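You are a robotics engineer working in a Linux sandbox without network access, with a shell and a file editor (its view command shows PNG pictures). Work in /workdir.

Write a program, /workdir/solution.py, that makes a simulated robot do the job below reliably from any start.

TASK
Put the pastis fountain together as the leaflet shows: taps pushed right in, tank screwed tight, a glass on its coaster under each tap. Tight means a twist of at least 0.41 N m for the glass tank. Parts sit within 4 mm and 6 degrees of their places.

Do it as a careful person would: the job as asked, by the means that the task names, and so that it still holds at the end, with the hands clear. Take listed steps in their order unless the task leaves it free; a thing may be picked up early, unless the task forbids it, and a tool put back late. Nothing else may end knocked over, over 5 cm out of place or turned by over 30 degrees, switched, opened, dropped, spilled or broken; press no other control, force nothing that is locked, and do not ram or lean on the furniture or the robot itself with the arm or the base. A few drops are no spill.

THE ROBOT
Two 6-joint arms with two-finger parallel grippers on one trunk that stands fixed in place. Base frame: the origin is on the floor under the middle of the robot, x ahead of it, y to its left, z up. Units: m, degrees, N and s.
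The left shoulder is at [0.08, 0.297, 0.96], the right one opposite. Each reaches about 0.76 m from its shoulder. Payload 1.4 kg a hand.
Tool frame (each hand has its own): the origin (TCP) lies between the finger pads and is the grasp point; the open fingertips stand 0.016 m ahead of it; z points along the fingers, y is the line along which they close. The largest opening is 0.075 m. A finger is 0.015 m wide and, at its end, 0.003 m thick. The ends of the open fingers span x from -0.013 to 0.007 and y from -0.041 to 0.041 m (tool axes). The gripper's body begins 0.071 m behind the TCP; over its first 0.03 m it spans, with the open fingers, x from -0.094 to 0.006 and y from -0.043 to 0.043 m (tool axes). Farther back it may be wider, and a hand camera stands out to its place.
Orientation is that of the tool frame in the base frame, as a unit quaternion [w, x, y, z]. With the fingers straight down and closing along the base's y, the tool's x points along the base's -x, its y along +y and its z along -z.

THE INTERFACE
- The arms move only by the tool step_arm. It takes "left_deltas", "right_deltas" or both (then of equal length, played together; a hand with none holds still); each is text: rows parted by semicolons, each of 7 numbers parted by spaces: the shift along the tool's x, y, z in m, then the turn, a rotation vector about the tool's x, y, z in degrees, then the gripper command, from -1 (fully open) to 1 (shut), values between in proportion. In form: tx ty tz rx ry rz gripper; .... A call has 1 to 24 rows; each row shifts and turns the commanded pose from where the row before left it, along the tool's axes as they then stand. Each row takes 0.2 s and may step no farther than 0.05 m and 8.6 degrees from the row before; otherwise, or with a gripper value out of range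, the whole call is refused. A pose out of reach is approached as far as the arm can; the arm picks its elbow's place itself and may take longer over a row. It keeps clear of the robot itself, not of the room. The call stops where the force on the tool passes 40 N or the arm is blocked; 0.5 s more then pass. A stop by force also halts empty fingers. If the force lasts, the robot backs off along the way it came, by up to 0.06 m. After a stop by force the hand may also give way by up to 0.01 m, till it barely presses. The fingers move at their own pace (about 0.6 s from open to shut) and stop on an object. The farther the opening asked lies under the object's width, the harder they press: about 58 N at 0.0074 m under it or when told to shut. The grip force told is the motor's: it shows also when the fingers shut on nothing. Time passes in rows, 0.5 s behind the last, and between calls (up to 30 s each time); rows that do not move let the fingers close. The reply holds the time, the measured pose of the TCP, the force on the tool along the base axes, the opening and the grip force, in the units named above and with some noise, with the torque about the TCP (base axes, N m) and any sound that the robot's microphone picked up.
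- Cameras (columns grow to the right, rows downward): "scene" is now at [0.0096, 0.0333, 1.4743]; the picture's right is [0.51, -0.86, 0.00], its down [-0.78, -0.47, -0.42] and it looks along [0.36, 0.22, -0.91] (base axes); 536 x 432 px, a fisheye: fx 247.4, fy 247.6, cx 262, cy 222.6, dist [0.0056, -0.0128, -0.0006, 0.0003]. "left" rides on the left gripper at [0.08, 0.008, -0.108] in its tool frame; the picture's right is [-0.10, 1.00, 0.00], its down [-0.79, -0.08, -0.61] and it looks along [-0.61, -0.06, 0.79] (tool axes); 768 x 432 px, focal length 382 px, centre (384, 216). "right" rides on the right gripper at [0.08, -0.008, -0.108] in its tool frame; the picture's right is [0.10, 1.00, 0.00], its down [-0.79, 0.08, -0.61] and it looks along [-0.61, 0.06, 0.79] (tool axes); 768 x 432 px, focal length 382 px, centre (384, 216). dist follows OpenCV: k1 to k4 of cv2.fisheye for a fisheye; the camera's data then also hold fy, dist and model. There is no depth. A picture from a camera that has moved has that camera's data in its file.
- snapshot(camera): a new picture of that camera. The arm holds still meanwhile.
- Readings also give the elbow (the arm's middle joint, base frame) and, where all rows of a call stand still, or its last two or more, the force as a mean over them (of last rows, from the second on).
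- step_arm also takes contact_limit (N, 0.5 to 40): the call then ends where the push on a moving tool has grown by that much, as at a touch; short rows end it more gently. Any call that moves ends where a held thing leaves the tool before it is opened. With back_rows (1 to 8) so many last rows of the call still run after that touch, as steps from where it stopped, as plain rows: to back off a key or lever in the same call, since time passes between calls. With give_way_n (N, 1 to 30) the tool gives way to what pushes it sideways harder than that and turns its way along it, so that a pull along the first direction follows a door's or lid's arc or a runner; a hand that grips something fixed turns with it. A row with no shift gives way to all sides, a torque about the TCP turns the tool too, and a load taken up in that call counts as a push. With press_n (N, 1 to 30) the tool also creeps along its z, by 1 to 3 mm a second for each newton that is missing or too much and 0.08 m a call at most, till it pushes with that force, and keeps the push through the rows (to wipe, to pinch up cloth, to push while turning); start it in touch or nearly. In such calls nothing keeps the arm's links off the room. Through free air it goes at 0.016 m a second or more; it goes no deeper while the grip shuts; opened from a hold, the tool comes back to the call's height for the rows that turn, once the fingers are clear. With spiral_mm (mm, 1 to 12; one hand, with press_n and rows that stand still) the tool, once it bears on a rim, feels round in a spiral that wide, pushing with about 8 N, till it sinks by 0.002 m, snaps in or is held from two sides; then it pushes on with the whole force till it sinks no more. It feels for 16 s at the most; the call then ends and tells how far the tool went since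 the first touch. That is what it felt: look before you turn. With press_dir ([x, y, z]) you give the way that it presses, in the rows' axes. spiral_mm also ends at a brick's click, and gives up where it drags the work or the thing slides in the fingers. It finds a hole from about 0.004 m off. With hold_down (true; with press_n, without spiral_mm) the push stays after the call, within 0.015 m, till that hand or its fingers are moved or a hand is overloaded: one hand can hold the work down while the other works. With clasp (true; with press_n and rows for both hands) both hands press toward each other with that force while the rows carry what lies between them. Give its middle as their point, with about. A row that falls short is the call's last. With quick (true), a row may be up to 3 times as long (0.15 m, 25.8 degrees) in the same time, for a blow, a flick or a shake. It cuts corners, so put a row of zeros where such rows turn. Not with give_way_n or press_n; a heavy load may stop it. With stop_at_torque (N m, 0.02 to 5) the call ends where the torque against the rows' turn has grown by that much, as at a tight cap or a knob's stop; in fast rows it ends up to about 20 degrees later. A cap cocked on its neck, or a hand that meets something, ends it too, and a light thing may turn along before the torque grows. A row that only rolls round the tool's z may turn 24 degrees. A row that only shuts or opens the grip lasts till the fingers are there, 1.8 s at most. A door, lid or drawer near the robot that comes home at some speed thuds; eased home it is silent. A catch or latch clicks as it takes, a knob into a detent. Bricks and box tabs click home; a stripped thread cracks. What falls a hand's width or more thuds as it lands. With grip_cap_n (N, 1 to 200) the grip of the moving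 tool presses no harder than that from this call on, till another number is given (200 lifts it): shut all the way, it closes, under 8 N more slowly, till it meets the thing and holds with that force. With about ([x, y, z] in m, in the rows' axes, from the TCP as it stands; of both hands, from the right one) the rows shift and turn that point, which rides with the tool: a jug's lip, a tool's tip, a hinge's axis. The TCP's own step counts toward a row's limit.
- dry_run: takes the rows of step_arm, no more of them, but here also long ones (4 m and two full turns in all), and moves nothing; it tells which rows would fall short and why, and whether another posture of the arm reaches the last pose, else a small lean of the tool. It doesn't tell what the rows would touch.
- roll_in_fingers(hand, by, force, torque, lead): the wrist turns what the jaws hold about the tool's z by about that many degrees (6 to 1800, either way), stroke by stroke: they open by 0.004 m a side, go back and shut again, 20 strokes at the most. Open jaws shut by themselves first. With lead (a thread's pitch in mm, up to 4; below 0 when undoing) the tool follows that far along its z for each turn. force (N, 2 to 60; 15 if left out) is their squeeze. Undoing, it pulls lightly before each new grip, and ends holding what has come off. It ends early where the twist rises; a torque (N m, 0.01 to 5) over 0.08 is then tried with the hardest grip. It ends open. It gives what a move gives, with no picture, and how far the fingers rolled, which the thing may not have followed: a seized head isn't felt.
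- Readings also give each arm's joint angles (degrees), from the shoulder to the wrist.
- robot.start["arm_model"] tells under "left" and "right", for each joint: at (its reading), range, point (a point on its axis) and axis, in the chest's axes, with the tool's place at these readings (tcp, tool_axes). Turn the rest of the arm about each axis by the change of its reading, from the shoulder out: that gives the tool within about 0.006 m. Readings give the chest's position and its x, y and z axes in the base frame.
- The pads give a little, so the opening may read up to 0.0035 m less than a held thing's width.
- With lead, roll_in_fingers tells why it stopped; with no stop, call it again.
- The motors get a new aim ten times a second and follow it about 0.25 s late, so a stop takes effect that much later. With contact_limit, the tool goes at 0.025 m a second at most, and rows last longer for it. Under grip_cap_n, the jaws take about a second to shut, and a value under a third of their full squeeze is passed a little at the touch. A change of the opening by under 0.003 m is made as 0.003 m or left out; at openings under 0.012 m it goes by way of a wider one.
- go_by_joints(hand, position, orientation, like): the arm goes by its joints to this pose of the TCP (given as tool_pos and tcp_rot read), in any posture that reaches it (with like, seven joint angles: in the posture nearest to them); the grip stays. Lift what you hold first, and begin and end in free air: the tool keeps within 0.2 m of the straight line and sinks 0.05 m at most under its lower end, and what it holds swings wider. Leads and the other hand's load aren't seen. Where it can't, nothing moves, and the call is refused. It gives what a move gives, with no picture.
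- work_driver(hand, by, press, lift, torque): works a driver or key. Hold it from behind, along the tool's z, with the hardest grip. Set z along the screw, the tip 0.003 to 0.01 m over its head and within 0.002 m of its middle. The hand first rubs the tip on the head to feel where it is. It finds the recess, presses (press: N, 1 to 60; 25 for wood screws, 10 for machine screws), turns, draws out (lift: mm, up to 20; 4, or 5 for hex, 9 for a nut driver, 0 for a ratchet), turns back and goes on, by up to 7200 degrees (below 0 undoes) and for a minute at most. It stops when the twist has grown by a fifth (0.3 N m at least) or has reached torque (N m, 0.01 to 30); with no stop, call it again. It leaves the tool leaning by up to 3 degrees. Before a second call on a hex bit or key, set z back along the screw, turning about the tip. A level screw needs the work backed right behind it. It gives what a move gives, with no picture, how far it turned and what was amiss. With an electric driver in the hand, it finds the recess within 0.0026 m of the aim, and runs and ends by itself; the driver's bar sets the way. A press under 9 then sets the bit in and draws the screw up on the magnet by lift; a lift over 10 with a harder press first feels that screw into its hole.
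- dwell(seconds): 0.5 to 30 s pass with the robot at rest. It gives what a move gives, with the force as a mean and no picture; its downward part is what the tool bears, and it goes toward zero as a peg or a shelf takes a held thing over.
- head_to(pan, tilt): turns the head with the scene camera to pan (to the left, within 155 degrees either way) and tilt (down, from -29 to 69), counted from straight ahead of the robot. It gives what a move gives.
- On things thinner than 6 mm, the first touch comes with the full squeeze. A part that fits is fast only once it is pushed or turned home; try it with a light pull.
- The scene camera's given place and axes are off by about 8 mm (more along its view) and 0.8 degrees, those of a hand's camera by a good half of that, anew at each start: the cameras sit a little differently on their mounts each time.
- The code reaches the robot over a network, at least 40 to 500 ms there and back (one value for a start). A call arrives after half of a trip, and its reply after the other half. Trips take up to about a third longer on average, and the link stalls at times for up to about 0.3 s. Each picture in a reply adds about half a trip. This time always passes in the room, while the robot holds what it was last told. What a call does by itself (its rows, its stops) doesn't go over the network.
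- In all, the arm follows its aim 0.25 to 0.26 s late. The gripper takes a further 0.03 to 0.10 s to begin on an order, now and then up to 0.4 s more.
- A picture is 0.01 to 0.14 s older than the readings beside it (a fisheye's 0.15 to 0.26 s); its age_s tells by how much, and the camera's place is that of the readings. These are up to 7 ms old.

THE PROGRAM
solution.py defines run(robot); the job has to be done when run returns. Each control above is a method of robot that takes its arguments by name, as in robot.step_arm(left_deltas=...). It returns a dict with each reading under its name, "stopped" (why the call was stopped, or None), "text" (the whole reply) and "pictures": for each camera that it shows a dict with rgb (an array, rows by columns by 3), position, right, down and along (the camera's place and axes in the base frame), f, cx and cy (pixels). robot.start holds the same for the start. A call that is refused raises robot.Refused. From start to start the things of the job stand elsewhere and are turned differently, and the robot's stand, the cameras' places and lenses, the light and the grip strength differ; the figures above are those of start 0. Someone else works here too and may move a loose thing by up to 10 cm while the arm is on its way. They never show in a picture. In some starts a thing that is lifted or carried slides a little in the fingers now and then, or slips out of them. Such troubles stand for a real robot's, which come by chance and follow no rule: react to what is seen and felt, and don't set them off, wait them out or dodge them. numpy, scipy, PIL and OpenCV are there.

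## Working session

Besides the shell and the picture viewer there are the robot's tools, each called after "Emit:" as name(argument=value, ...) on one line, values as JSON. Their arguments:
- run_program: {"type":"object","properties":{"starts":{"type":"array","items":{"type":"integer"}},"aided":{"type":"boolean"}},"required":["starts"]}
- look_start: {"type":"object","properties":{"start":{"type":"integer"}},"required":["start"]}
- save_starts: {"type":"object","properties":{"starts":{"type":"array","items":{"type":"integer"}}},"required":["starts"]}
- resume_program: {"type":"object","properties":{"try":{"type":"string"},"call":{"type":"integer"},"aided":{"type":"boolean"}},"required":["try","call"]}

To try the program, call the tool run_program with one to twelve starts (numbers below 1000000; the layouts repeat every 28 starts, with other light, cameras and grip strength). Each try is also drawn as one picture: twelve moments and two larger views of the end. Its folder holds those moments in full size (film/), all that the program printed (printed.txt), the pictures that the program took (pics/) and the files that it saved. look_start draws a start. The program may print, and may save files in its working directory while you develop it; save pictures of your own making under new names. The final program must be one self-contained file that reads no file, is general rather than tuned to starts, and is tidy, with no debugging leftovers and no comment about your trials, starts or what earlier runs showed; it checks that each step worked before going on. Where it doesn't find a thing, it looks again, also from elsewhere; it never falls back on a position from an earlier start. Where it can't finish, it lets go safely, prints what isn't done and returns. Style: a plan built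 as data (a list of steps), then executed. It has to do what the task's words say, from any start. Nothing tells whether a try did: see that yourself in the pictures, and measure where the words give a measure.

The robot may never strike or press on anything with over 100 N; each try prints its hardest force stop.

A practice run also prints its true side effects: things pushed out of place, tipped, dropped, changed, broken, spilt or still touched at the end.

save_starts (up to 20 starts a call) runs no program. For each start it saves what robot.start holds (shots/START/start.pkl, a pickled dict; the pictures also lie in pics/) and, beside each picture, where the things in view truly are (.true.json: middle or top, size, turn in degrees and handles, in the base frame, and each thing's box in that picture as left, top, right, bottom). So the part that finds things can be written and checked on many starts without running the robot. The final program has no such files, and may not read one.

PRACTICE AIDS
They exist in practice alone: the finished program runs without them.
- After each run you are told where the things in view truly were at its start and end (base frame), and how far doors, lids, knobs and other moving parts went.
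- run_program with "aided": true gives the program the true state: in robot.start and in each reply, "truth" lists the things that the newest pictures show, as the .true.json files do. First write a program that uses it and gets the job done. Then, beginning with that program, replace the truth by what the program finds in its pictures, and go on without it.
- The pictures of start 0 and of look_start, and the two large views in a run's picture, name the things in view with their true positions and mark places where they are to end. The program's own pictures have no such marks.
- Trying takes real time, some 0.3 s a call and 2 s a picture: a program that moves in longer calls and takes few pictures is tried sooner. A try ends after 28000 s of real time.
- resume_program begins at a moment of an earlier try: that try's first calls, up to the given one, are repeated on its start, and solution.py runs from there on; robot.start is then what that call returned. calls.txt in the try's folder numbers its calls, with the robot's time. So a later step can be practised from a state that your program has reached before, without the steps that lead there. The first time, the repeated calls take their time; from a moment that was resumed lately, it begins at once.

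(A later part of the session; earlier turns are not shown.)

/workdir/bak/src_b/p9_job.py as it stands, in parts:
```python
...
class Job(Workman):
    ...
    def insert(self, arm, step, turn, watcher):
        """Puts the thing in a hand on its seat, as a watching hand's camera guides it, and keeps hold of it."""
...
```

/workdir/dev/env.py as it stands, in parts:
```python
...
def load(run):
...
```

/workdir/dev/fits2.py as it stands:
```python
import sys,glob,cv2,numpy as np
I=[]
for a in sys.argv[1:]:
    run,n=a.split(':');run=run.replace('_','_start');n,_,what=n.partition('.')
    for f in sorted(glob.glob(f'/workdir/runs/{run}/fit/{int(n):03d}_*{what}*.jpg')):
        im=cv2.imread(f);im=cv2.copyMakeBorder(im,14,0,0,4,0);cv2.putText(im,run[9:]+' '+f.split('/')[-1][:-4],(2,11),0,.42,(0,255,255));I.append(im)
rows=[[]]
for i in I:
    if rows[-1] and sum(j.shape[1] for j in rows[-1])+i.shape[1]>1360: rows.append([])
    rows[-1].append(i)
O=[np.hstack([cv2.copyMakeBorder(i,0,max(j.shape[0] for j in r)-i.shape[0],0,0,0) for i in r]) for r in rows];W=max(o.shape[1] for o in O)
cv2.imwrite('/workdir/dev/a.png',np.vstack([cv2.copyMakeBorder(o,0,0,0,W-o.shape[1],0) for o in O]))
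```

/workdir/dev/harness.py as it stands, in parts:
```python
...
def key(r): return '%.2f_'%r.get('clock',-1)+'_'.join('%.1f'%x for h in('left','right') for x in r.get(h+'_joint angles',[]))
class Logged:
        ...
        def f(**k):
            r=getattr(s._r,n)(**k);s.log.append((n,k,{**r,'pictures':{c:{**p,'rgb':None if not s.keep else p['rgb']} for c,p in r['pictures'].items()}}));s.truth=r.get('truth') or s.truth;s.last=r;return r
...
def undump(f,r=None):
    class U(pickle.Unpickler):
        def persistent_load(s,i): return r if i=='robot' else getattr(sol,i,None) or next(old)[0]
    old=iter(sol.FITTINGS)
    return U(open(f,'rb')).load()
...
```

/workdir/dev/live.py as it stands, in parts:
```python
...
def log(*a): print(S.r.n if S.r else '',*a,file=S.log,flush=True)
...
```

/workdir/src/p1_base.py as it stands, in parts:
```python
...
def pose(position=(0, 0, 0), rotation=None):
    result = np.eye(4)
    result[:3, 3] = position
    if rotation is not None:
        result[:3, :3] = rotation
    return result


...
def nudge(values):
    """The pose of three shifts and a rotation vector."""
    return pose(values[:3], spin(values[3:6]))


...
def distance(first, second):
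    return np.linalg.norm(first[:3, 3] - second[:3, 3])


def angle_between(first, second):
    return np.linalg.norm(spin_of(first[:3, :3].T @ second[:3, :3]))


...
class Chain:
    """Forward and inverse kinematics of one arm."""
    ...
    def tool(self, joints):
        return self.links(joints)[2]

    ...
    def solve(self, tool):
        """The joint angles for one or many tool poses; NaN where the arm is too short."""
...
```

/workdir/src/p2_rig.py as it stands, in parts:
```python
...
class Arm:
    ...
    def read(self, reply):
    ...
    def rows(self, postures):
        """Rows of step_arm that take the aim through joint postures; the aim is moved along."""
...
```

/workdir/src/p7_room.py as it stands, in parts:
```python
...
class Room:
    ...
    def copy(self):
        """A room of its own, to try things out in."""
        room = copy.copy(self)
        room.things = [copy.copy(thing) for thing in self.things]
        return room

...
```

Emit:
run_program(starts=[198,200,201,203,205,206,208,210,211,212], aided=true)

```text
start 198: the program ran to its end; ended at 1266 s after 1042 calls; force stops 0; side effects: none; picture: runs/029_start198/film.png
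truly, at the start (base frame, m): fountain foot middle [0.502, 0.175, 0.811], turned -90.0 degrees; blue coaster middle [0.36, 0.265, 0.749], turned 144.0 degrees; blue coaster middle [0.392, 0.032, 0.749], turned 107.0 degrees; pastis glass middle [0.548, 0.376, 0.779], turned -115.0 degrees; pastis glass middle [0.479, -0.025, 0.779], turned 2.0 degrees; tap block middle [0.355, 0.654, 0.745], turned -177.0 degrees; little tap middle [0.402, -0.11, 0.771], turned -90.0 degrees; little tap middle [0.482, -0.11, 0.771], turned -90.0 degrees; rubber seal middle [0.402, 0.535, 0.754], turned -90.0 degrees; ice sieve middle [0.503, -0.283, 0.758], turned 168.0 degrees; fountain lid middle [0.38, -0.236, 0.763], turned 86.0 degrees; glass tank middle [0.544, 0.48, 0.792], turned 91.0 degrees
truly, at the end (base frame, m): fountain foot middle [0.468, 0.148, 0.811], turned -170.0 degrees; blue coaster middle [0.54, 0.16, 0.767], turned 139.0 degrees; blue coaster middle [0.398, 0.136, 0.767], turned 147.0 degrees; pastis glass middle [0.541, 0.16, 0.801], turned -101.0 degrees; pastis glass middle [0.4, 0.135, 0.801], turned 42.0 degrees; tap block middle [0.408, 0.298, 0.757], turned 7.0 degrees; little tap middle [0.402, -0.11, 0.771], turned -90.0 degrees; little tap middle [0.482, -0.11, 0.771], turned -90.0 degrees; rubber seal middle [0.402, 0.535, 0.754], turned -90.0 degrees; ice sieve middle [0.503, -0.285, 0.757], turned 169.0 degrees; fountain lid middle [0.38, -0.236, 0.763], turned 86.0 degrees; glass tank middle [0.544, 0.48, 0.792], turned 91.0 degrees
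Stopped because the block does not go into its seat.
Not done: tap block, first tap, second tap, seal, tank, sieve, lid
done: ['second glass'] ['first glass: the glass is not where it was', 'tap block: the block does not go into its seat', 'tap block: the block does not go into its seat', 'tap block: the block does not go into its seat', 'tap block: the block does not go into its seat', 'tap block: the block does not go into its seat', 'tap block: the block does not go into its seat'] calls 1042 real 4095 cpu 310 mem 478

start 200: the program ran to its end; ended at 857 s after 593 calls; force stops 0; side effects: none; picture: runs/029_start200/film.png
truly, at the start (base frame, m): fountain foot middle [0.502, 0.121, 0.811], turned -1.0 degrees; blue coaster middle [0.355, 0.297, 0.749], turned -34.0 degrees; blue coaster middle [0.354, -0.006, 0.749], turned -134.0 degrees; pastis glass middle [0.512, 0.292, 0.779], turned -18.0 degrees; pastis glass middle [0.502, -0.007, 0.779], turned -90.0 degrees; tap block middle [0.465, 0.606, 0.762], turned -38.0 degrees; little tap middle [0.402, -0.11, 0.771], turned -90.0 degrees; little tap middle [0.482, -0.11, 0.771], turned -90.0 degrees; rubber seal middle [0.402, 0.535, 0.754], turned -90.0 degrees; ice sieve middle [0.545, -0.28, 0.759], turned 1.0 degrees; fountain lid middle [0.336, -0.264, 0.758], turned -6.0 degrees; glass tank middle [0.507, 0.485, 0.792], turned -90.0 degrees; yellow parts board middle [0.517, 0.175, 0.749], turned -90.0 degrees
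truly, at the end (base frame, m): fountain foot middle [0.502, 0.121, 0.811], turned -1.0 degrees; blue coaster middle [0.429, 0.123, 0.767], turned -35.0 degrees; blue coaster middle [0.575, 0.12, 0.767], turned -120.0 degrees; pastis glass middle [0.43, 0.122, 0.801], turned -76.0 degrees; tap block middle [0.502, 0.121, 0.884], turned 178.0 degrees; little tap middle [0.458, 0.123, 0.88], turned 177.0 degrees; ice sieve middle [0.503, 0.12, 0.987], turned 55.0 degrees; fountain lid middle [0.504, 0.12, 1.023], turned 29.0 degrees; glass tank middle [0.502, 0.121, 0.946], turned 77.0 degrees
The fountain is assembled.
done: ['lid'] [] calls 593 real 2426 cpu 205 mem 445

start 201: the program ran to its end; ended at 953 s after 535 calls; force stops 0; side effects: none; picture: runs/029_start201/film.png
truly, at the start (base frame, m): fountain foot middle [0.499, 0.036, 0.811], turned 155.0 degrees; blue coaster middle [0.293, 0.128, 0.746], turned -160.0 degrees; blue coaster middle [0.315, -0.071, 0.749], turned 134.0 degrees; pastis glass middle [0.452, 0.207, 0.779], turned -90.0 degrees; pastis glass middle [0.468, -0.144, 0.779], turned -18.0 degrees; tap block middle [0.346, 0.244, 0.762], turned -84.0 degrees; little tap middle [0.352, -0.26, 0.771], turned -90.0 degrees; little tap middle [0.432, -0.26, 0.771], turned -90.0 degrees; rubber seal middle [0.352, 0.385, 0.754], turned -90.0 degrees; ice sieve middle [0.431, -0.394, 0.763], turned 141.0 degrees; fountain lid middle [0.494, -0.288, 0.763], turned -90.0 degrees; glass tank middle [0.457, 0.335, 0.792], turned -90.0 degrees; yellow parts board middle [0.467, 0.025, 0.749], turned -90.0 degrees
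truly, at the end (base frame, m): fountain foot middle [0.429, 0.048, 0.811], turned -170.0 degrees; blue coaster middle [0.358, 0.036, 0.767], turned 88.0 degrees; pastis glass middle [0.502, 0.059, 0.801], turned -95.0 degrees; pastis glass middle [0.36, 0.037, 0.801], turned -9.0 degrees; tap block middle [0.429, 0.048, 0.884], turned -172.0 degrees; little tap middle [0.473, 0.054, 0.88], turned 8.0 degrees; little tap middle [0.386, 0.042, 0.88], turned -173.0 degrees; rubber seal middle [0.429, 0.048, 0.893], turned -113.0 degrees; ice sieve middle [0.429, 0.048, 0.987], turned -165.0 degrees; fountain lid middle [0.428, 0.048, 1.023], turned -54.0 degrees; glass tank middle [0.429, 0.048, 0.946], turned 72.0 degrees
The fountain is assembled.
done: ['lid'] [] calls 535 real 2475 cpu 208 mem 559

start 203: the program ran to its end; ended at 804 s after 539 calls; force stops 0; side effects: none; picture: runs/029_start203/film.png
truly, at the start (base frame, m): fountain foot middle [0.499, 0.202, 0.811], turned 110.0 degrees; blue coaster middle [0.311, 0.34, 0.749], turned 12.0 degrees; blue coaster middle [0.31, 0.016, 0.749], turned -160.0 degrees; pastis glass middle [0.482, 0.389, 0.779], turned -178.0 degrees; pastis glass middle [0.49, -0.028, 0.779], turned -4.0 degrees; tap block middle [0.328, 0.249, 0.762], turned -2.0 degrees; little tap middle [0.352, -0.11, 0.771], turned -90.0 degrees; little tap middle [0.432, -0.11, 0.771], turned -90.0 degrees; rubber seal middle [0.352, 0.535, 0.754], turned -90.0 degrees; ice sieve middle [0.436, -0.258, 0.763], turned -19.0 degrees; fountain lid middle [0.334, -0.277, 0.759], turned -146.0 degrees; glass tank middle [0.481, 0.501, 0.792], turned 153.0 degrees; yellow parts board middle [0.467, 0.175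, 0.749], turned -90.0 degrees
truly, at the end (base frame, m): fountain foot middle [0.435, 0.107, 0.811], turned 30.0 degrees; blue coaster middle [0.497, 0.143, 0.767], turned -17.0 degrees; blue coaster middle [0.373, 0.072, 0.767], turned -175.0 degrees; pastis glass middle [0.498, 0.143, 0.801], turned 167.0 degrees; pastis glass middle [0.373, 0.073, 0.801], turned 11.0 degrees; tap block middle [0.435, 0.107, 0.884], turned 28.0 degrees; little tap middle [0.396, 0.087, 0.88], turned -154.0 degrees; little tap middle [0.474, 0.128, 0.88], turned 30.0 degrees; rubber seal middle [0.435, 0.108, 0.893], turned -137.0 degrees; ice sieve middle [0.435, 0.106, 0.987], turned 24.0 degrees; fountain lid middle [0.436, 0.106, 1.023], turned -44.0 degrees; glass tank middle [0.435, 0.107, 0.946], turned -54.0 degrees
The fountain is assembled.
done: ['lid'] [] calls 539 real 2345 cpu 217 mem 612

start 205: the program ran to its end; ended at 893 s after 608 calls; force stops 0; side effects: none; picture: runs/029_start205/film.png
truly, at the start (base frame, m): fountain foot middle [0.57, 0.055, 0.811], turned -81.0 degrees; blue coaster middle [0.435, 0.159, 0.749], turned -26.0 degrees; blue coaster middle [0.394, -0.009, 0.746], turned -39.0 degrees; pastis glass middle [0.567, 0.237, 0.779], turned -96.0 degrees; pastis glass middle [0.552, -0.136, 0.779], turned -179.0 degrees; tap block middle [0.428, 0.29, 0.762], turned 38.0 degrees; little tap middle [0.452, -0.21, 0.771], turned -90.0 degrees; little tap middle [0.532, -0.21, 0.771], turned -90.0 degrees; rubber seal middle [0.452, 0.435, 0.754], turned -90.0 degrees; ice sieve middle [0.579, -0.381, 0.758], turned -154.0 degrees; fountain lid middle [0.409, -0.106, 0.763], turned 104.0 degrees; glass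 tank middle [0.589, 0.405, 0.792], turned 92.0 degrees
truly, at the end (base frame, m): fountain foot middle [0.518, 0.095, 0.811], turned -149.0 degrees; blue coaster middle [0.579, 0.131, 0.767], turned -10.0 degrees; blue coaster middle [0.457, 0.059, 0.767], turned -15.0 degrees; pastis glass middle [0.458, 0.06, 0.801], turned -148.0 degrees; tap block middle [0.518, 0.095, 0.884], turned 31.0 degrees; little tap middle [0.48, 0.073, 0.88], turned -150.0 degrees; ice sieve middle [0.518, 0.096, 0.987], turned -79.0 degrees; fountain lid middle [0.517, 0.097, 1.023], turned 112.0 degrees; glass tank middle [0.518, 0.095, 0.946], turned -99.0 degrees
The fountain is assembled.
done: ['lid'] ['lid: the lid is not where it was'] calls 608 real 2442 cpu 191 mem 366

start 206: the program ran to its end; ended at 859 s after 569 calls; force stops 0; side effects: none; picture: runs/029_start206/film.png
truly, at the start (base frame, m): fountain foot middle [0.528, 0.138, 0.811], turned 102.0 degrees; blue coaster middle [0.399, 0.395, 0.749], turned -98.0 degrees; blue coaster middle [0.383, -0.054, 0.749], turned 96.0 degrees; pastis glass middle [0.502, 0.307, 0.779], turned -90.0 degrees; pastis glass middle [0.502, -0.057, 0.779], turned -90.0 degrees; tap block middle [0.361, 0.222, 0.762], turned 24.0 degrees; little tap middle [0.402, -0.16, 0.771], turned -90.0 degrees; little tap middle [0.482, -0.16, 0.771], turned -90.0 degrees; rubber seal middle [0.402, 0.485, 0.754], turned -90.0 degrees; ice sieve middle [0.448, -0.296, 0.763], turned -23.0 degrees; fountain lid middle [0.34, -0.252, 0.759], turned 94.0 degrees; glass tank middle [0.53, 0.448, 0.792], turned 160.0 degrees; yellow parts board middle [0.517, 0.125, 0.749], turned -90.0 degrees
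truly, at the end (base frame, m): fountain foot middle [0.467, 0.099, 0.811], turned 40.0 degrees; blue coaster middle [0.523, 0.146, 0.767], turned -102.0 degrees; blue coaster middle [0.412, 0.054, 0.767], turned 107.0 degrees; pastis glass middle [0.525, 0.146, 0.801], turned -80.0 degrees; pastis glass middle [0.413, 0.056, 0.801], turned -80.0 degrees; tap block middle [0.466, 0.099, 0.884], turned 38.0 degrees; little tap middle [0.432, 0.073, 0.88], turned -142.0 degrees; ice sieve middle [0.466, 0.099, 0.987], turned 17.0 degrees; fountain lid middle [0.466, 0.099, 1.023], turned 170.0 degrees; glass tank middle [0.466, 0.099, 0.946], turned -37.0 degrees
The fountain is assembled.
done: ['lid'] [] calls 569 real 2334 cpu 211 mem 422

start 208: the program ran to its end; ended at 158 s after 80 calls; force stops 0; side effects: fountain base is still touched; picture: runs/029_start208/film.png
truly, at the start (base frame, m): fountain foot middle [0.587, 0.033, 0.811], turned 1.0 degrees; blue coaster middle [0.422, 0.354, 0.749], turned -42.0 degrees; blue coaster middle [0.393, -0.032, 0.746], turned 107.0 degrees; pastis glass middle [0.552, 0.257, 0.779], turned -90.0 degrees; pastis glass middle [0.547, -0.085, 0.779], turned 95.0 degrees; tap block middle [0.427, 0.492, 0.762], turned 157.0 degrees; little tap middle [0.452, -0.21, 0.771], turned -90.0 degrees; little tap middle [0.532, -0.21, 0.771], turned -90.0 degrees; rubber seal middle [0.452, 0.435, 0.754], turned -90.0 degrees; ice sieve middle [0.506, -0.35, 0.763], turned 176.0 degrees; fountain lid middle [0.417, -0.298, 0.763], turned 152.0 degrees; glass tank middle [0.599, 0.42, 0.792], turned 124.0 degrees; yellow parts board middle [0.567, 0.075, 0.749], turned -90.0 degrees
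truly, at the end (base frame, m): fountain foot middle [0.566, 0.037, 0.812], turned 9.0 degrees; blue coaster middle [0.422, 0.354, 0.749], turned -42.0 degrees; blue coaster middle [0.393, -0.032, 0.746], turned 107.0 degrees; pastis glass middle [0.552, 0.257, 0.779], turned -90.0 degrees; pastis glass middle [0.547, -0.085, 0.779], turned 95.0 degrees; tap block middle [0.427, 0.492, 0.762], turned 157.0 degrees; little tap middle [0.452, -0.21, 0.771], turned -90.0 degrees; little tap middle [0.532, -0.21, 0.771], turned -90.0 degrees; rubber seal middle [0.452, 0.435, 0.754], turned -90.0 degrees; glass tank middle [0.599, 0.42, 0.792], turned 124.0 degrees; yellow parts board middle [0.567, 0.075, 0.749], turned -90.0 degrees; pastis fountain leaflet middle [0.876, 0.0, 0.863], turned -87.0 degrees
Stopped because the right arm was stopped in row 5 (right hand): the arm was blocked; the commanded pose is now the measured one.
Not done: foot, first coaster, second coaster, first glass, second glass, tap block, first tap, second tap, seal, tank, sieve, lid
done: [] ['foot: the right arm was stopped in row 6 (right hand): the arm was blocked; the commanded pose is now the measured one', 'foot: the right arm was stopped in row 5 (right hand): the arm was blocked; the commanded pose is now the measured one', 'foot: the right arm was stopped in row 5 (right hand): the arm was blocked; the commanded pose is now the measured one', 'foot: the right arm was stopped in row 5 (right hand): the arm was blocked; the commanded pose is now the measured one', 'foot: the right arm was stopped in row 5 (right hand): the arm was blocked; the commanded pose is now the measured one', 'foot: the right arm was stopped in row 5 (right hand): the arm was blocked; the commanded pose is now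 the measured one'] calls 80 real 739 cpu 104 mem 304

start 210: the program ran to its end; ended at 175 s after 77 calls; force stops 0; side effects: fountain base is still touched; picture: runs/029_start210/film.png
truly, at the start (base frame, m): fountain foot middle [0.578, 0.033, 0.811], turned 18.0 degrees; blue coaster middle [0.419, 0.188, 0.749], turned 151.0 degrees; blue coaster middle [0.389, -0.095, 0.749], turned 52.0 degrees; pastis glass middle [0.536, 0.248, 0.779], turned -90.0 degrees; pastis glass middle [0.506, -0.133, 0.779], turned -44.0 degrees; tap block middle [0.436, 0.36, 0.762], turned -148.0 degrees; little tap middle [0.433, -0.218, 0.771], turned -90.0 degrees; little tap middle [0.513, -0.219, 0.771], turned -90.0 degrees; rubber seal middle [0.437, 0.427, 0.754], turned -90.0 degrees; ice sieve middle [0.468, -0.346, 0.763], turned -16.0 degrees; fountain lid middle [0.584, -0.237, 0.763], turned -66.0 degrees; glass tank middle [0.542, 0.376, 0.792], turned -90.0 degrees; yellow parts board middle [0.55, 0.066, 0.749], turned -90.0 degrees
truly, at the end (base frame, m): fountain foot middle [0.544, 0.049, 0.812], turned 19.0 degrees; blue coaster middle [0.418, 0.188, 0.749], turned 151.0 degrees; blue coaster middle [0.388, -0.095, 0.749], turned 52.0 degrees; pastis glass middle [0.536, 0.248, 0.779], turned -90.0 degrees; pastis glass middle [0.506, -0.133, 0.779], turned -44.0 degrees; tap block middle [0.435, 0.36, 0.762], turned -148.0 degrees; little tap middle [0.432, -0.218, 0.771], turned -90.0 degrees; little tap middle [0.512, -0.219, 0.771], turned -90.0 degrees; rubber seal middle [0.437, 0.427, 0.754], turned -90.0 degrees; fountain lid middle [0.583, -0.237, 0.763], turned -66.0 degrees; glass tank middle [0.541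, 0.376, 0.792], turned -90.0 degrees; yellow parts board middle [0.549, 0.066, 0.749], turned -90.0 degrees; pastis fountain leaflet middle [0.867, 0.084, 0.863], turned -83.0 degrees
Stopped because the right arm was stopped in row 5 (right hand): the arm was blocked; the commanded pose is now the measured one.
Not done: foot, first coaster, second coaster, first glass, second glass, tap block, first tap, second tap, seal, tank, sieve, lid
done: [] ['foot: the right arm was stopped in row 6 (right hand): the arm was blocked; the commanded pose is now the measured one', 'foot: the right arm was stopped in row 6 (right hand): the arm was blocked; the commanded pose is now the measured one', 'foot: the right arm was stopped in row 5 (right hand): the arm was blocked; the commanded pose is now the measured one', 'foot: the right arm was stopped in row 5 (right hand): the arm was blocked; the commanded pose is now the measured one', 'foot: the right arm was stopped in row 5 (right hand): the arm was blocked; the commanded pose is now the measured one', 'foot: the right arm was stopped in row 5 (right hand): the arm was blocked; the commanded pose is now the measured one'] calls 77 real 759 cpu 109 mem 298

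start 211: the program ran to its end; ended at 998 s after 565 calls; force stops 0; side effects: none; picture: runs/029_start211/film.png
truly, at the start (base frame, m): fountain foot middle [0.597, 0.071, 0.811], turned 95.0 degrees; blue coaster middle [0.433, 0.258, 0.749], turned -15.0 degrees; blue coaster middle [0.389, -0.11, 0.746], turned 115.0 degrees; pastis glass middle [0.556, 0.306, 0.779], turned -97.0 degrees; pastis glass middle [0.576, -0.128, 0.779], turned -114.0 degrees; tap block middle [0.465, 0.086, 0.762], turned 93.0 degrees; little tap middle [0.446, -0.218, 0.771], turned -90.0 degrees; little tap middle [0.526, -0.219, 0.771], turned -90.0 degrees; rubber seal middle [0.45, 0.427, 0.754], turned -90.0 degrees; ice sieve middle [0.568, -0.319, 0.763], turned 107.0 degrees; fountain lid middle [0.45, -0.35, 0.763], turned 108.0 degrees; glass tank middle [0.574, 0.475, 0.792], turned -67.0 degrees; yellow parts board middle [0.563, 0.066, 0.749], turned -90.0 degrees
truly, at the end (base frame, m): fountain foot middle [0.445, 0.046, 0.811], turned 79.0 degrees; blue coaster middle [0.43, -0.024, 0.767], turned -97.0 degrees; blue coaster middle [0.46, 0.116, 0.767], turned 76.0 degrees; pastis glass middle [0.461, 0.114, 0.801], turned -153.0 degrees; pastis glass middle [0.432, -0.022, 0.801], turned -65.0 degrees; tap block middle [0.445, 0.046, 0.884], turned 76.0 degrees; little tap middle [0.434, 0.003, 0.88], turned -104.0 degrees; little tap middle [0.455, 0.088, 0.88], turned 76.0 degrees; rubber seal middle [0.445, 0.045, 0.893], turned 179.0 degrees; ice sieve middle [0.444, 0.045, 0.987], turned 154.0 degrees; fountain lid middle [0.443, 0.044, 1.023], turned 154.0 degrees; glass tank middle [0.445, 0.046, 0.946], turned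 93.0 degrees
The fountain is assembled.
done: ['lid'] ['tank: the tank is not where it was'] calls 565 real 2581 cpu 201 mem 508

start 212: the program ran to its end; ended at 875 s after 566 calls; force stops 0; side effects: none; picture: runs/029_start212/film.png
truly, at the start (base frame, m): fountain foot middle [0.414, 0.232, 0.811], turned 178.0 degrees; blue coaster middle [0.326, 0.346, 0.749], turned -105.0 degrees; blue coaster middle [0.308, 0.028, 0.749], turned -179.0 degrees; pastis glass middle [0.452, 0.357, 0.779], turned -90.0 degrees; pastis glass middle [0.475, -0.019, 0.779], turned -165.0 degrees; tap block middle [0.308, 0.6, 0.762], turned 125.0 degrees; little tap middle [0.352, -0.11, 0.771], turned -90.0 degrees; little tap middle [0.432, -0.11, 0.771], turned -90.0 degrees; rubber seal middle [0.352, 0.535, 0.754], turned -90.0 degrees; ice sieve middle [0.454, -0.235, 0.763], turned -168.0 degrees; fountain lid middle [0.322, -0.228, 0.763], turned 44.0 degrees; glass tank middle [0.472, 0.528, 0.792], turned -87.0 degrees
truly, at the end (base frame, m): fountain foot middle [0.417, 0.118, 0.811], turned 169.0 degrees; blue coaster middle [0.488, 0.105, 0.767], turned -161.0 degrees; blue coaster middle [0.346, 0.132, 0.767], turned -145.0 degrees; pastis glass middle [0.347, 0.13, 0.801], turned -115.0 degrees; tap block middle [0.417, 0.118, 0.884], turned -13.0 degrees; little tap middle [0.374, 0.128, 0.88], turned 167.0 degrees; ice sieve middle [0.417, 0.117, 0.987], turned -133.0 degrees; fountain lid middle [0.417, 0.117, 1.023], turned 76.0 degrees; glass tank middle [0.417, 0.118, 0.946], turned 51.0 degrees
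The fountain is assembled.
done: ['lid'] ['second glass: the glass is not where it was'] calls 566 real 2367 cpu 216 mem 617
```

```bash
cd /workdir && python3 dev/lg.py 029 | cut -c1-900 | sed 's/ ([-0-9 ]*)//g'
```

```text
== start198 63 survey max err 10 | 63 foot: foL20/1 [0.463 0.148] 10 | 81 1coaster: coL10/0 a4 =-0.3/1.0 | 112 2coaster: coL30/0 a4 =-0.7/1.2 | 142 1glass: glL30/0
   152 !! stopped in row 9 (left hand): the held thing left the tool; the commanded pose is now the measured one None
   152 TROUBLE Missing('the glass is not where it was') fit>run>move>follow>send
 | 152 1glass:
   154 find glass [0.546 0.183 0.829]
   157 ?? truth pastis glass [0.556, 0.24, 0.779] -111.0 0
   162 found [0.551 0.241 0.779] tilt 2 [0.556, 0.24, 0.779]
 glL30/0 a5 a5 =0.8/0.7 | 207 2glass: glL30/0 a5 =0.6/1.4 | 235 block: blL20/0
   245 ?? truth tap block [0.466, 0.14, 0.912] 6.0 81
 a5 a5 a5 a5 a5 a8X a5 a5
   375 TROUBLE Trouble('the block does not go into its seat') fit>run>tries
 | 375 block: a5 a5 a5 a5 a5 a5 a5 a5
   505 TROUBLE Trouble('the block does not go into its seat') fit>run>tries
 | 505 block: a5 a5 a5 a6 a5 a5 a5 a5
   637 TROUBLE Trouble('the block does not go into its seat') fit>run>tries
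 | 637 block: a5 a5 a8X a5 a5 a5 a5 a5
   769 TROUBLE Trouble('the block does not go into its seat') fit>run>tries
 | 769 block: a5 a5 a5 a5 a5 a5 a5 a5
   899 TROUBLE Trouble('the block does not go into its seat') fit>run>tries
 | 899 block: a5 a5 a5 a5 a5 a5 a5 a5
   1029 TROUBLE Trouble('the block does not go into its seat') fit>run>tries
   1031 ?? truth tap block [0.408, 0.298, 0.785] 7.0 85
   1040 ?? truth tap block [0.408, 0.298, 0.757] 7.0 87

== start200 63 survey max err 4 | 63 foot: [0.499 0.122] -1 | 63 1coaster: coL20/0 a4 a4 =-0.3/1.5 | 107 2coaster: coL30/0 a4 =-0.3/1.2 | 133 1glass: glL30/0 a5 =0.7/1.6 | 161 2glass: glL30/0 a5 =0.8/0.4 | 189 block: blL30/0 a5 =-0.4/0.8 | 220 1tap: taL44/2 a5 =0.6/0.2 | 256 2tap: taL28/0 a5 =0.6/0.5 | 288 seal: seL30/0 a5 =-0.1/0.5 | 315 tank: taL38/0 a5 twist 61 ..-5 -1 9 41 50 72 =0.5/0.4 | 461 sieve: siR52/0 tilt27 a3 =-1.4/2.3 | 490 lid: liL38/0 tilt22 a8X a8X a8X a5 a4 =0.6/1.8
== start201 63 survey max err 7 | 63 foot: foL20/0 [0.427 0.046] 10 | 83 1coaster: coL10/0 a4 =-0.5/1.5 | 110 2coaster: coR30/0 tilt19 a4 =-0.8/1.1 | 137 1glass: glL20/0 a5 =1.9/0.4 | 166 2glass: glR30/0 a5 =1.7/0.2 | 196 block: blL20/0 a5 =-0.6/1.2 | 225 1tap: taL44/2 a8 =0.8/0.3 | 268 2tap: taR20/3 a5 =0.5/0.4 | 302 seal: seL20/0 a5 =-0.2/0.6 | 330 tank: taL30/0 a5 twist 60 ..8 10 7 10 55 74 =0.1/0.3 | 475 sieve: siR38/0 a5 =-1.5/2.9 | 505 lid: liR38/0 a5 =-1.1/0.8
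== start203 63 survey max err 5 | 63 foot: foL20/1 [0.433 0.108] 30 | 86 1coaster: coL10/0 a4 =-0.2/0.4 | 112 2coaster: coR30/0 a4 =-0.7/1.8 | 138 1glass: glL20/0 a5 =1.2/0.7 | 167 2glass: glR30/0 a5 =1.1/0.8 | 197 block: blL20/0 a5 =-1.7/0.3 | 228 1tap: taL28/2 a6 =0.6/0.9 | 264 2tap: taL20/0 a5 =0.2/1.1 | 295 seal: seL20/0 a5 =0.6/0.7 | 325 tank: taL30/0 a5 twist 63 ..-1 5 9 48 37 70 =0.2/0.3 | 480 sieve: siR45/0 a5 =-2.0/2.7 | 510 lid: liR45/0 tilt28 a5 =-1.3/1.0
== start205 63 survey max err 5 | 63 foot: foL38/1 [0.516 0.094] 30 | 81 1coaster: coL20/0 a4 =-0.4/0.8 | 108 2coaster: coR30/0 tilt20 a4 =-0.3/0.6 | 137 1glass: glL30/0 a5 =1.4/0.7 | 168 2glass: glR30/0 a5 =0.9/0.7 | 200 block: blL20/0 a5 =-0.3/0.8 | 232 1tap: taL52/2 a5 =0.3/0.2 | 266 2tap: taR36/3 a5 =0.3/0.4 | 300 seal: seL20/0 a5 =0.4/0.6 | 329 tank: taL38/0 a5 twist 61 ..7 -1 13 35 58 78 =-0.1/0.6 | 476 sieve: siR52/0 tilt24 a7 a8X a8 =-0.6/2.3 | 559 lid: liL38/0
   569 !! stopped in row 5 (left hand): the held thing left the tool; the commanded pose is now the measured one None
   569 TROUBLE Missing('the lid is not where it was') fit>run>move>follow>send
 | 569 lid:
   571 find lid [0.444 -0.093 0.897]
   574 ?? truth fountain lid [0.423, -0.102, 0.763] 97.0 0
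   579 found [0.419 -0.104 0.767] tilt 1 [0.423, -0.102, 0.763]
 liL38/0 a4 =-3.2/2.2
== start206 63 survey max err 5 | 63 foot: foL20/1 [0.466 0.100] 41 | 81 1coaster: coL10/0 a4 a3 =-0.4/1.3 | 120 2coaster: coR30/0 a4 =-0.1/1.0 | 148 1glass: glL20/0 a5 a5 =2.5/0.3 | 195 2glass: glR30/0 a5 =1.3/1.1 | 226 block: blL20/0 a5 =-0.8/1.2 | 255 1tap: taL28/2 a5 =0.2/0.5 | 292 2tap: taR28/3 a5 =0.4/0.5 | 326 seal: seL20/0 a5 =0.6/0.9 | 354 tank: taL30/0 a5 twist 61 ..7 15 15 11 54 75 =-0.2/0.4 | 501 sieve: siR52/0 a5 =-0.3/2.1 | 535 lid: liL30/0 tilt27 a6 =3.2/1.6
== start208 63 survey max err 4 | 63 foot: foR52/0
   72 !! stopped in row 6 (right hand): the arm was blocked; the commanded pose is now the measured one None
   72 TROUBLE Stopped('the right arm was stopped in row 6 (right hand): the arm was blocked; the commanded pose is now the measured one') stand>transfer>tak
 | 72 foot:
   73 !! stopped in row 5 (right hand): the arm was blocked; the commanded pose is now the measured one None
   73 TROUBLE Stopped('the right arm was stopped in row 5 (right hand): the arm was blocked; the commanded pose is now the measured one') stand>free_hands>s
 | 73 foot:
   74 !! stopped in row 5 (right hand): the arm was blocked; the commanded pose is now the measured one None
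   74 TROUBLE Stopped('the right arm was stopped in row 5 (right hand): the arm was blocked; the commanded pose is now the measured one') stand>free_hands>s
 | 74 foot:
   75 !! stopped in row 5 (right hand): the arm was blocked; the commanded pose is now the measured one None
   75 TROUBLE Stopped('the right arm was stopped in row 5 (right hand): the arm was blocked; the commanded pose is now the measured one') stand>free_hands>s
 | 75 foot:
   76 !! stopped in row 5 (right hand): the arm was blocked; the commanded pose is now the measured one None
   76 TROUBLE Stopped('the right arm was stopped in row 5 (right hand): the arm was blocked; the commanded pose is now the measured one') stand>free_hands>s
 | 76 foot:
   77 !! stopped in row 5 (right hand): the arm was blocked; the commanded pose is now the measured one None
   77 TROUBLE Stopped('the right arm was stopped in row 5 (right hand): the arm was blocked; the commanded pose is now the measured one') stand>free_hands>s
   78 !! stopped in row 5 (right hand): the arm was blocked; the commanded pose is now the measured one None
   79 !! stopped in row 5 (right hand): the arm was blocked; the commanded pose is now the measured one None
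   80 !! stopped in row 5 (right hand): the arm was blocked; the commanded pose is now the measured one None

== start210 63 survey max err 6 | 63 foot: foR45/0
   69 !! stopped in row 6 (right hand): the arm was blocked; the commanded pose is now the measured one None
   69 TROUBLE Stopped('the right arm was stopped in row 6 (right hand): the arm was blocked; the commanded pose is now the measured one') stand>transfer>tak
 | 69 foot:
   70 !! stopped in row 6 (right hand): the arm was blocked; the commanded pose is now the measured one None
   70 TROUBLE Stopped('the right arm was stopped in row 6 (right hand): the arm was blocked; the commanded pose is now the measured one') stand>free_hands>s
 | 70 foot:
   71 !! stopped in row 5 (right hand): the arm was blocked; the commanded pose is now the measured one None
   71 TROUBLE Stopped('the right arm was stopped in row 5 (right hand): the arm was blocked; the commanded pose is now the measured one') stand>free_hands>s
 | 71 foot:
   72 !! stopped in row 5 (right hand): the arm was blocked; the commanded pose is now the measured one None
   72 TROUBLE Stopped('the right arm was stopped in row 5 (right hand): the arm was blocked; the commanded pose is now the measured one') stand>free_hands>s
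 | 72 foot:
   73 !! stopped in row 5 (right hand): the arm was blocked; the commanded pose is now the measured one None
   73 TROUBLE Stopped('the right arm was stopped in row 5 (right hand): the arm was blocked; the commanded pose is now the measured one') stand>free_hands>s
 | 73 foot:
   74 !! stopped in row 5 (right hand): the arm was blocked; the commanded pose is now the measured one None
   74 TROUBLE Stopped('the right arm was stopped in row 5 (right hand): the arm was blocked; the commanded pose is now the measured one') stand>free_hands>s
   75 !! stopped in row 5 (right hand): the arm was blocked; the commanded pose is now the measured one None
   76 !! stopped in row 5 (right hand): the arm was blocked; the commanded pose is now the measured one None
   77 !! stopped in row 5 (right hand): the arm was blocked; the commanded pose is now the measured one None

== start211 63 survey max err 4 | 63 foot: blL30/0 foL38/1 [0.443 0.044] 79 | 102 1coaster: coL30/0 tilt21 a5 =-0.1/1.4 | 132 2coaster: coL10/0 a4 =-0.5/0.6 | 159 1glass: glL30/0 a5 =1.4/1.0 | 189 2glass: glR30/0 a5 =1.1/1.1 | 219 block: blL38/0 a5 =0.3/0.4 | 250 1tap: taR36/2 a5 =0.5/0.2 | 285 2tap: taR20/0 a5 =0.4/0.8 | 315 seal: seL20/0 a5 =0.7/0.4 | 345 tank: taL30/0
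   354 !! stopped in row 4 (left hand): the held thing left the tool; the commanded pose is now the measured one None
   354 TROUBLE Missing('the tank is not where it was') screw>fetch>take>line>follow>send
 | 354 tank:
   356 find tank [0.583 0.480 0.845]
   363 found [0.572 0.476 0.794] tilt 1 [0.574, 0.475, 0.792]
 taL30/0 a4 twist 62 ..3 16 12 46 57 82 =0.1/0.5 | 509 sieve: siR38/0 a5 =-1.3/1.2 | 539 lid: liR38/0 a4 =-2.9/1.0
== start212 63 survey max err 3 | 63 foot: foL30/0 [0.418 0.116] -11 | 84 1coaster: coL10/0 a5 =-0.4/0.8 | 116 2coaster: coL30/0 a4 =-0.8/0.9 | 143 1glass: glL30/0 a5 a5 =1.0/1.7 | 191 2glass: glL20/0
   194 ?? truth pastis glass [0.385, 0.349, 0.779] -90.0 0
   194 TROUBLE Missing('the glass is not where it was') fit>fetch>take>grasp>refit
 | 194 2glass:
   194 find glass [0.450 0.357 0.779]
   200 found [0.384 0.348 0.778] tilt 1 [0.385, 0.349, 0.779]
 glL20/0 a5 =1.6/0.8 | 228 block: blL10/0 a5 =-2.3/0.3 | 257 1tap: taL28/2 a5 =0.3/0.6 | 289 2tap: taL20/0 a5 =0.8/0.9 | 322 seal: seL20/0 a5 =1.2/0.8 | 353 tank: taL30/0 a5 twist 64 ..12 8 22 41 59 72 =0.0/0.4 | 505 sieve: siR45/0 a5 =0.1/1.1 | 534 lid: liL38/0 a5 =-2.3/2.4
```

```bash
cd /workdir/dev && python3 lg.py 029_start198 235 250; grep -h surveyed ../runs/029_start198/log.txt; python3 - <<'E'
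import pickle,glob,collections
for run in sorted(glob.glob('/workdir/runs/02[4-9]_*')):
    try: L=pickle.load(open(run+'/log.pkl','rb'))
    except Exception: continue
    S={}
    for n,k,r in L[:64]:
        for t in r.get('truth') or []:
            if t.get('tilt',0)>3: S[t['name']]=(t['tilt'],t['centre'][2])
    print(run[-12:],int(run.split('start')[1])%28,S)
E
python3 fits2.py 029_198:238 029_198:239 029_198:240 029_198:241 029_198:242 029_198:243 029_198:245 029_198:247
```

```text
235 STEP tap block clock 379 real 1200 | take block left grip 0 lean 20 [0.351 0.649 0.753] tilt 2
238 block 0.35 n269 [-1.7 1.8 0.5] [-1.4 0.3 0.8]
239 settle 0 [-0.9 0.4 0.2] [-0.2 0.0 -0.2]
240 shut w 56.2 33N
242 held block 0.26 n252 [-0.1 -0.9 1.5] [-1.4 1.5 1.3] | held block 0.30 n258 [-0.6 -1.5 1.9] [-1.9 3.5 3.8]
245 ?? truth tap block [0.466, 0.14, 0.912] 6.0 81 | held block 0.35 n260 [-0.4 -0.8 -2.9] [-3.9 0.5 -0.1] | foot 0.70 n353 [0.2 -0.9 0.4] [-0.2 0.2 -0.1]
246 stray [-0.2 0.7 0.0]
247 held block 0.35 n259 [-0.1 -0.1 -0.1] [0.0 0.1 -0.1] | foot 0.68 n407 [-0.2 0.3 -0.1] [-0.1 0.2 0.2] | out 28.1 aside 0.4 turn 0.3 true [0 -7.0 21.5] tilt 85/0
248 stray [-0.9 -0.1 0.0]
249 held block 0.33 n259 [0 -0.1 -0.0] [-0.1 0.4 -0.3] | foot 0.67 n413 [0 -0.3 0.3] [-0.1 0.2 -0.1] | out 23.0 aside 0.9 turn 0.8 true [-1.0 -7.0 16.5] tilt 85/0
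250 stray [-0.3 0.4 0.0]
63 surveyed glass 5 | lid 5 | glass 6 | foot 4 | coaster 5 | tap 5 | coaster 5 | seal 5 | sieve 5 | tap 5 | tank 6 | block 10
s/024_start0 0 {}
/024_start13 13 {'blue coaster': (26, 0.748), 'tap block': (20, 0.759)}
/026_start13 13 {'tap block': (20, 0.787)}
027_start115 3 {'blue coaster': (23, 0.747), 'ice sieve': (23, 0.758)}
027_start120 8 {'ice sieve': (28, 0.759)}
027_start131 19 {}
027_start134 22 {'ice sieve': (30, 0.759)}
028_start115 3 {'blue coaster': (23, 0.747), 'ice sieve': (23, 0.758)}
028_start120 8 {'ice sieve': (28, 0.759)}
028_start131 19 {}
028_start134 22 {'ice sieve': (30, 0.759)}
028_start141 1 {'ice sieve': (20, 0.757)}
028_start146 6 {'blue coaster': (20, 0.746)}
028_start151 11 {}
028_start166 26 {}
029_start198 2 {'tap block': (87, 0.745), 'ice sieve': (22, 0.758)}
029_start200 4 {'ice sieve': (26, 0.759), 'fountain lid': (23, 0.758)}
029_start201 5 {'blue coaster': (20, 0.746)}
029_start203 7 {'fountain lid': (29, 0.759)}
029_start205 9 {'blue coaster': (22, 0.746), 'ice sieve': (25, 0.758)}
029_start206 10 {'fountain lid': (28, 0.759)}
029_start208 12 {'blue coaster': (20, 0.746)}
029_start210 14 {}
029_start211 15 {'blue coaster': (21, 0.746)}
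029_start212 16 {}
```

View /workdir/dev/a.png

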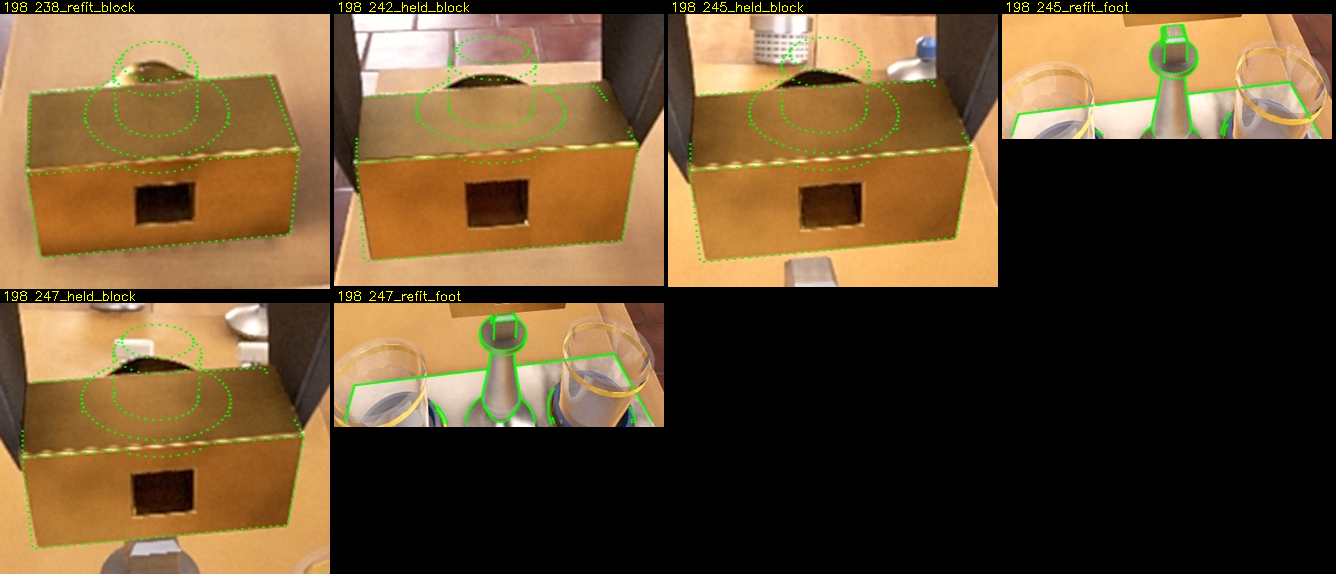

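```bash
cd /workdir/dev && cat > t23.py <<'E'
from x1 import *
out=[]
for run in sorted(glob.glob('/workdir/runs/02[89]_*')):
    L=pickle.load(open(run+'/log.pkl','rb'));r=L[0][2];C={h:Chain(h,r['chest position']) for h in HANDS}
    def P(r,h): w,x,y,z=r[h+'_tcp_rot'];return pose(r[h+'_tool_pos'],Rotation.from_quat([x,y,z,w]).as_matrix())
    aim={h:P(r,h) for h in HANDS};last=r;nb=0
    for i,(n,k,r) in enumerate(L):
        if n!='step_arm': continue
        for h in HANDS:
            if h+'_deltas' in k:
                a0=aim[h].copy();rows=k[h+'_deltas'].split(';')
                for row in rows: aim[h]=aim[h]@nudge(np.array(row.split(),float))
                m=P(r,h);q=C[h].solve(aim[h]);b=r['stopped'] and 'blocked' in r['stopped']
                lead=q-np.delete((last if b else r)[h+'_joint angles'],2)
                t='%s %d rows%d lead %.0fmm %s q3 %.0f dt %.1f moved %.0f'%(run[-3:],i,len(rows),1e3*distance(aim[h],P(last,h) if b else m),np.round(lead,1),q[2],r['clock']-last['clock'],1e3*distance(m,P(last,h)))
                if b:
                    nb+=1
                    if nb<4: print('BLOCK',t)
                elif not r['stopped']: out.append((np.nan_to_num(abs(lead)),t))
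        if r['stopped']: aim={h:P(r,h) for h in HANDS}
        last=r
for j in (1,2,3,4):
    print('joint',j)
    for o in sorted(out,key=lambda o:-o[0][j])[:5 if j==3 else 2]: print('  ',o[1])
E
python3 t23.py
```

```text
BLOCK 166 285 rows3 lead 64mm [  0.   -0.7  -1.5 -12.   -0.1   0.1] q3 42 dt 1.8 moved 6
BLOCK 166 302 rows3 lead 62mm [  0.1  -0.6  -1.5 -11.5   0.1  -0. ] q3 56 dt 1.8 moved 2
BLOCK 166 322 rows3 lead 56mm [-0.  -1.  -1.6 -9.2  0.2  0.1] q3 60 dt 1.9 moved 3
BLOCK 208 72 rows6 lead 150mm [ 0.  -6.9 -9.2 -2.2  3.1  0. ] q3 46 dt 2.2 moved 17
BLOCK 208 73 rows5 lead 153mm [  1.8  -7.   -5.2 -12.1   5.4   0.9] q3 46 dt 2.9 moved 17
BLOCK 208 74 rows5 lead 154mm [  0.   -7.3  -5.3 -11.5   5.   -2.1] q3 47 dt 2.8 moved 3
BLOCK 210 69 rows6 lead 148mm [ 0.1 -6.8 -9.1 -1.7  1.3  0. ] q3 51 dt 2.5 moved 16
BLOCK 210 70 rows6 lead 156mm [  3.8  -6.9  -5.8 -10.4   5.5   2.7] q3 52 dt 3.3 moved 33
BLOCK 210 71 rows5 lead 152mm [ -0.6  -6.8  -6.1 -10.1   2.4  -0.2] q3 52 dt 3.2 moved 4
joint 1
   166 375 rows8 lead 116mm [ -2.7   8.5   2.2 -10.5  14.8  -5.5] q3 62 dt 2.8 moved 73
   205 71 rows14 lead 100mm [-0.2 -6.9 -2.7 -6.3 -4.3 -0.1] q3 81 dt 5.0 moved 61
joint 2
   141 543 rows4 lead 11mm [ 0.6  3.5 -5.9  3.1  0.4  0.2] q3 39 dt 2.0 moved 37
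   166 70 rows5 lead 93mm [ 0.2 -5.9 -4.7 -5.3  1.  -0.2] q3 89 dt 1.7 moved 17
joint 3
   134 319 rows3 lead 56mm [  0.3  -2.    1.9 -12.7  -0.5  -0.2] q3 35 dt 1.3 moved 4
   206 318 rows3 lead 64mm [ -0.2  -1.   -0.9 -12.5   0.6  -0.2] q3 57 dt 1.3 moved 0
   134 320 rows3 lead 59mm [  0.3  -1.3   0.3 -12.2  -0.9  -0.1] q3 32 dt 1.3 moved 1
   206 317 rows3 lead 61mm [  0.   -1.1  -0.7 -12.2   1.   -0.2] q3 58 dt 1.6 moved 3
   212 316 rows3 lead 69mm [ -0.7  -0.4  -2.1 -12.2   2.3  -2.3] q3 96 dt 1.3 moved 0
joint 4
   166 375 rows8 lead 116mm [ -2.7   8.5   2.2 -10.5  14.8  -5.5] q3 62 dt 2.8 moved 73
   166 377 rows18 lead 84mm [-3.   4.1  0.4 -6.1 13.5 -4.2] q3 45 dt 4.8 moved 20
```

```bash
cd /workdir && cat > dev/x2.py <<'E'
from x1 import *
def go(robot):
    st=dict(pickle.load(open('/workdir/shots/0/start.pkl','rb')));st.update({k:v for k,v in robot.start.items() if k!='pictures'})
    a=Arm('right',st);a.opening=0
    def P(r,h='right'): w,x,y,z=r[h+'_tcp_rot'];return pose(r[h+'_tool_pos'],Rotation.from_quat([x,y,z,w]).as_matrix())
    def send(lead):
        r=robot.step_arm(right_deltas=';'.join(a.rows([q0+lead])));before=a.joints;a.read(r)
        print(np.round(a.told.solve(a.aim)-(before if r['stopped'] else a.joints),1),'%.0fmm %.1f'%(1e3*distance(a.aim,a.told.tool(before if r['stopped'] else a.joints)),angle_between(a.aim,a.told.tool(before if r['stopped'] else a.joints))),r['right_force'],(r['stopped'] or '')[:40])
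        if r['stopped']: a.aim=P(r)
        return r['stopped']
    for name,full in (('all',[0,-7,-5.3,-12,5,0]),('wrist down',[0,0,0,14,0,0]),('arm down',[0,8,6,0,0,0]),('shoulder down',[0,9,0,0,0,0])):
        print(name);q0=a.joints.copy()
        for s in np.arange(.5,1.3,.1):
            if send(np.array(full)*s): break
        send(np.zeros(6))
E
cat > solution.py <<'E'
import sys;sys.path.insert(0,'/workdir/dev')
import x2
def run(robot): x2.go(robot)
E
cd dev; python3 - <<'E'
from x1 import *
import re
for run in sorted(glob.glob('/workdir/runs/02[89]_*')):
    L=pickle.load(open(run+'/log.pkl','rb'));n=int(re.search(r'CHECKPOINT survey call (\d+)',open(run+'/log.txt').read())[1])
    rig=undump('/workdir/dev/ck/'+key(L[n][2])+'.pkl')[1][0];print(run[-3:],*['%s %.1f(%.1f)'%(h[0],a.chain.offsets[1:4].sum(),a.chain.offsets[3]) for h,a in rig.arms.items()],end=' | ')
E
```

```text
115 l 1.3(1.1) r -3.7(-3.3) | 120 l 1.9(2.1) r 2.2(2.1) | 131 l 2.4(1.6) r 0.1(-0.2) | 134 l -1.7(-1.7) r -3.8(-3.2) | 141 l -3.3(-4.0) r -0.8(-1.4) | 146 l 2.9(2.5) r -6.2(-5.5) | 151 l -1.1(-2.0) r -0.0(-0.2) | 166 l -0.3(-1.7) r 5.3(4.8) | 198 l 2.2(0.8) r 1.6(0.5) | 200 l -0.9(-1.4) r 4.9(4.9) | 201 l 5.2(5.0) r 2.7(1.8) | 203 l 1.5(1.3) r 0.5(-0.2) | 205 l 3.5(3.7) r 0.6(0.8) | 206 l 4.5(4.4) r -5.9(-5.8) | 208 l 0.9(1.0) r -2.5(-2.0) | 210 l 4.8(3.6) r 0.8(-0.4) | 211 l 1.2(1.1) r 2.7(2.7) | 212 l -0.5(-0.5) r -3.0(-3.2) | 
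```

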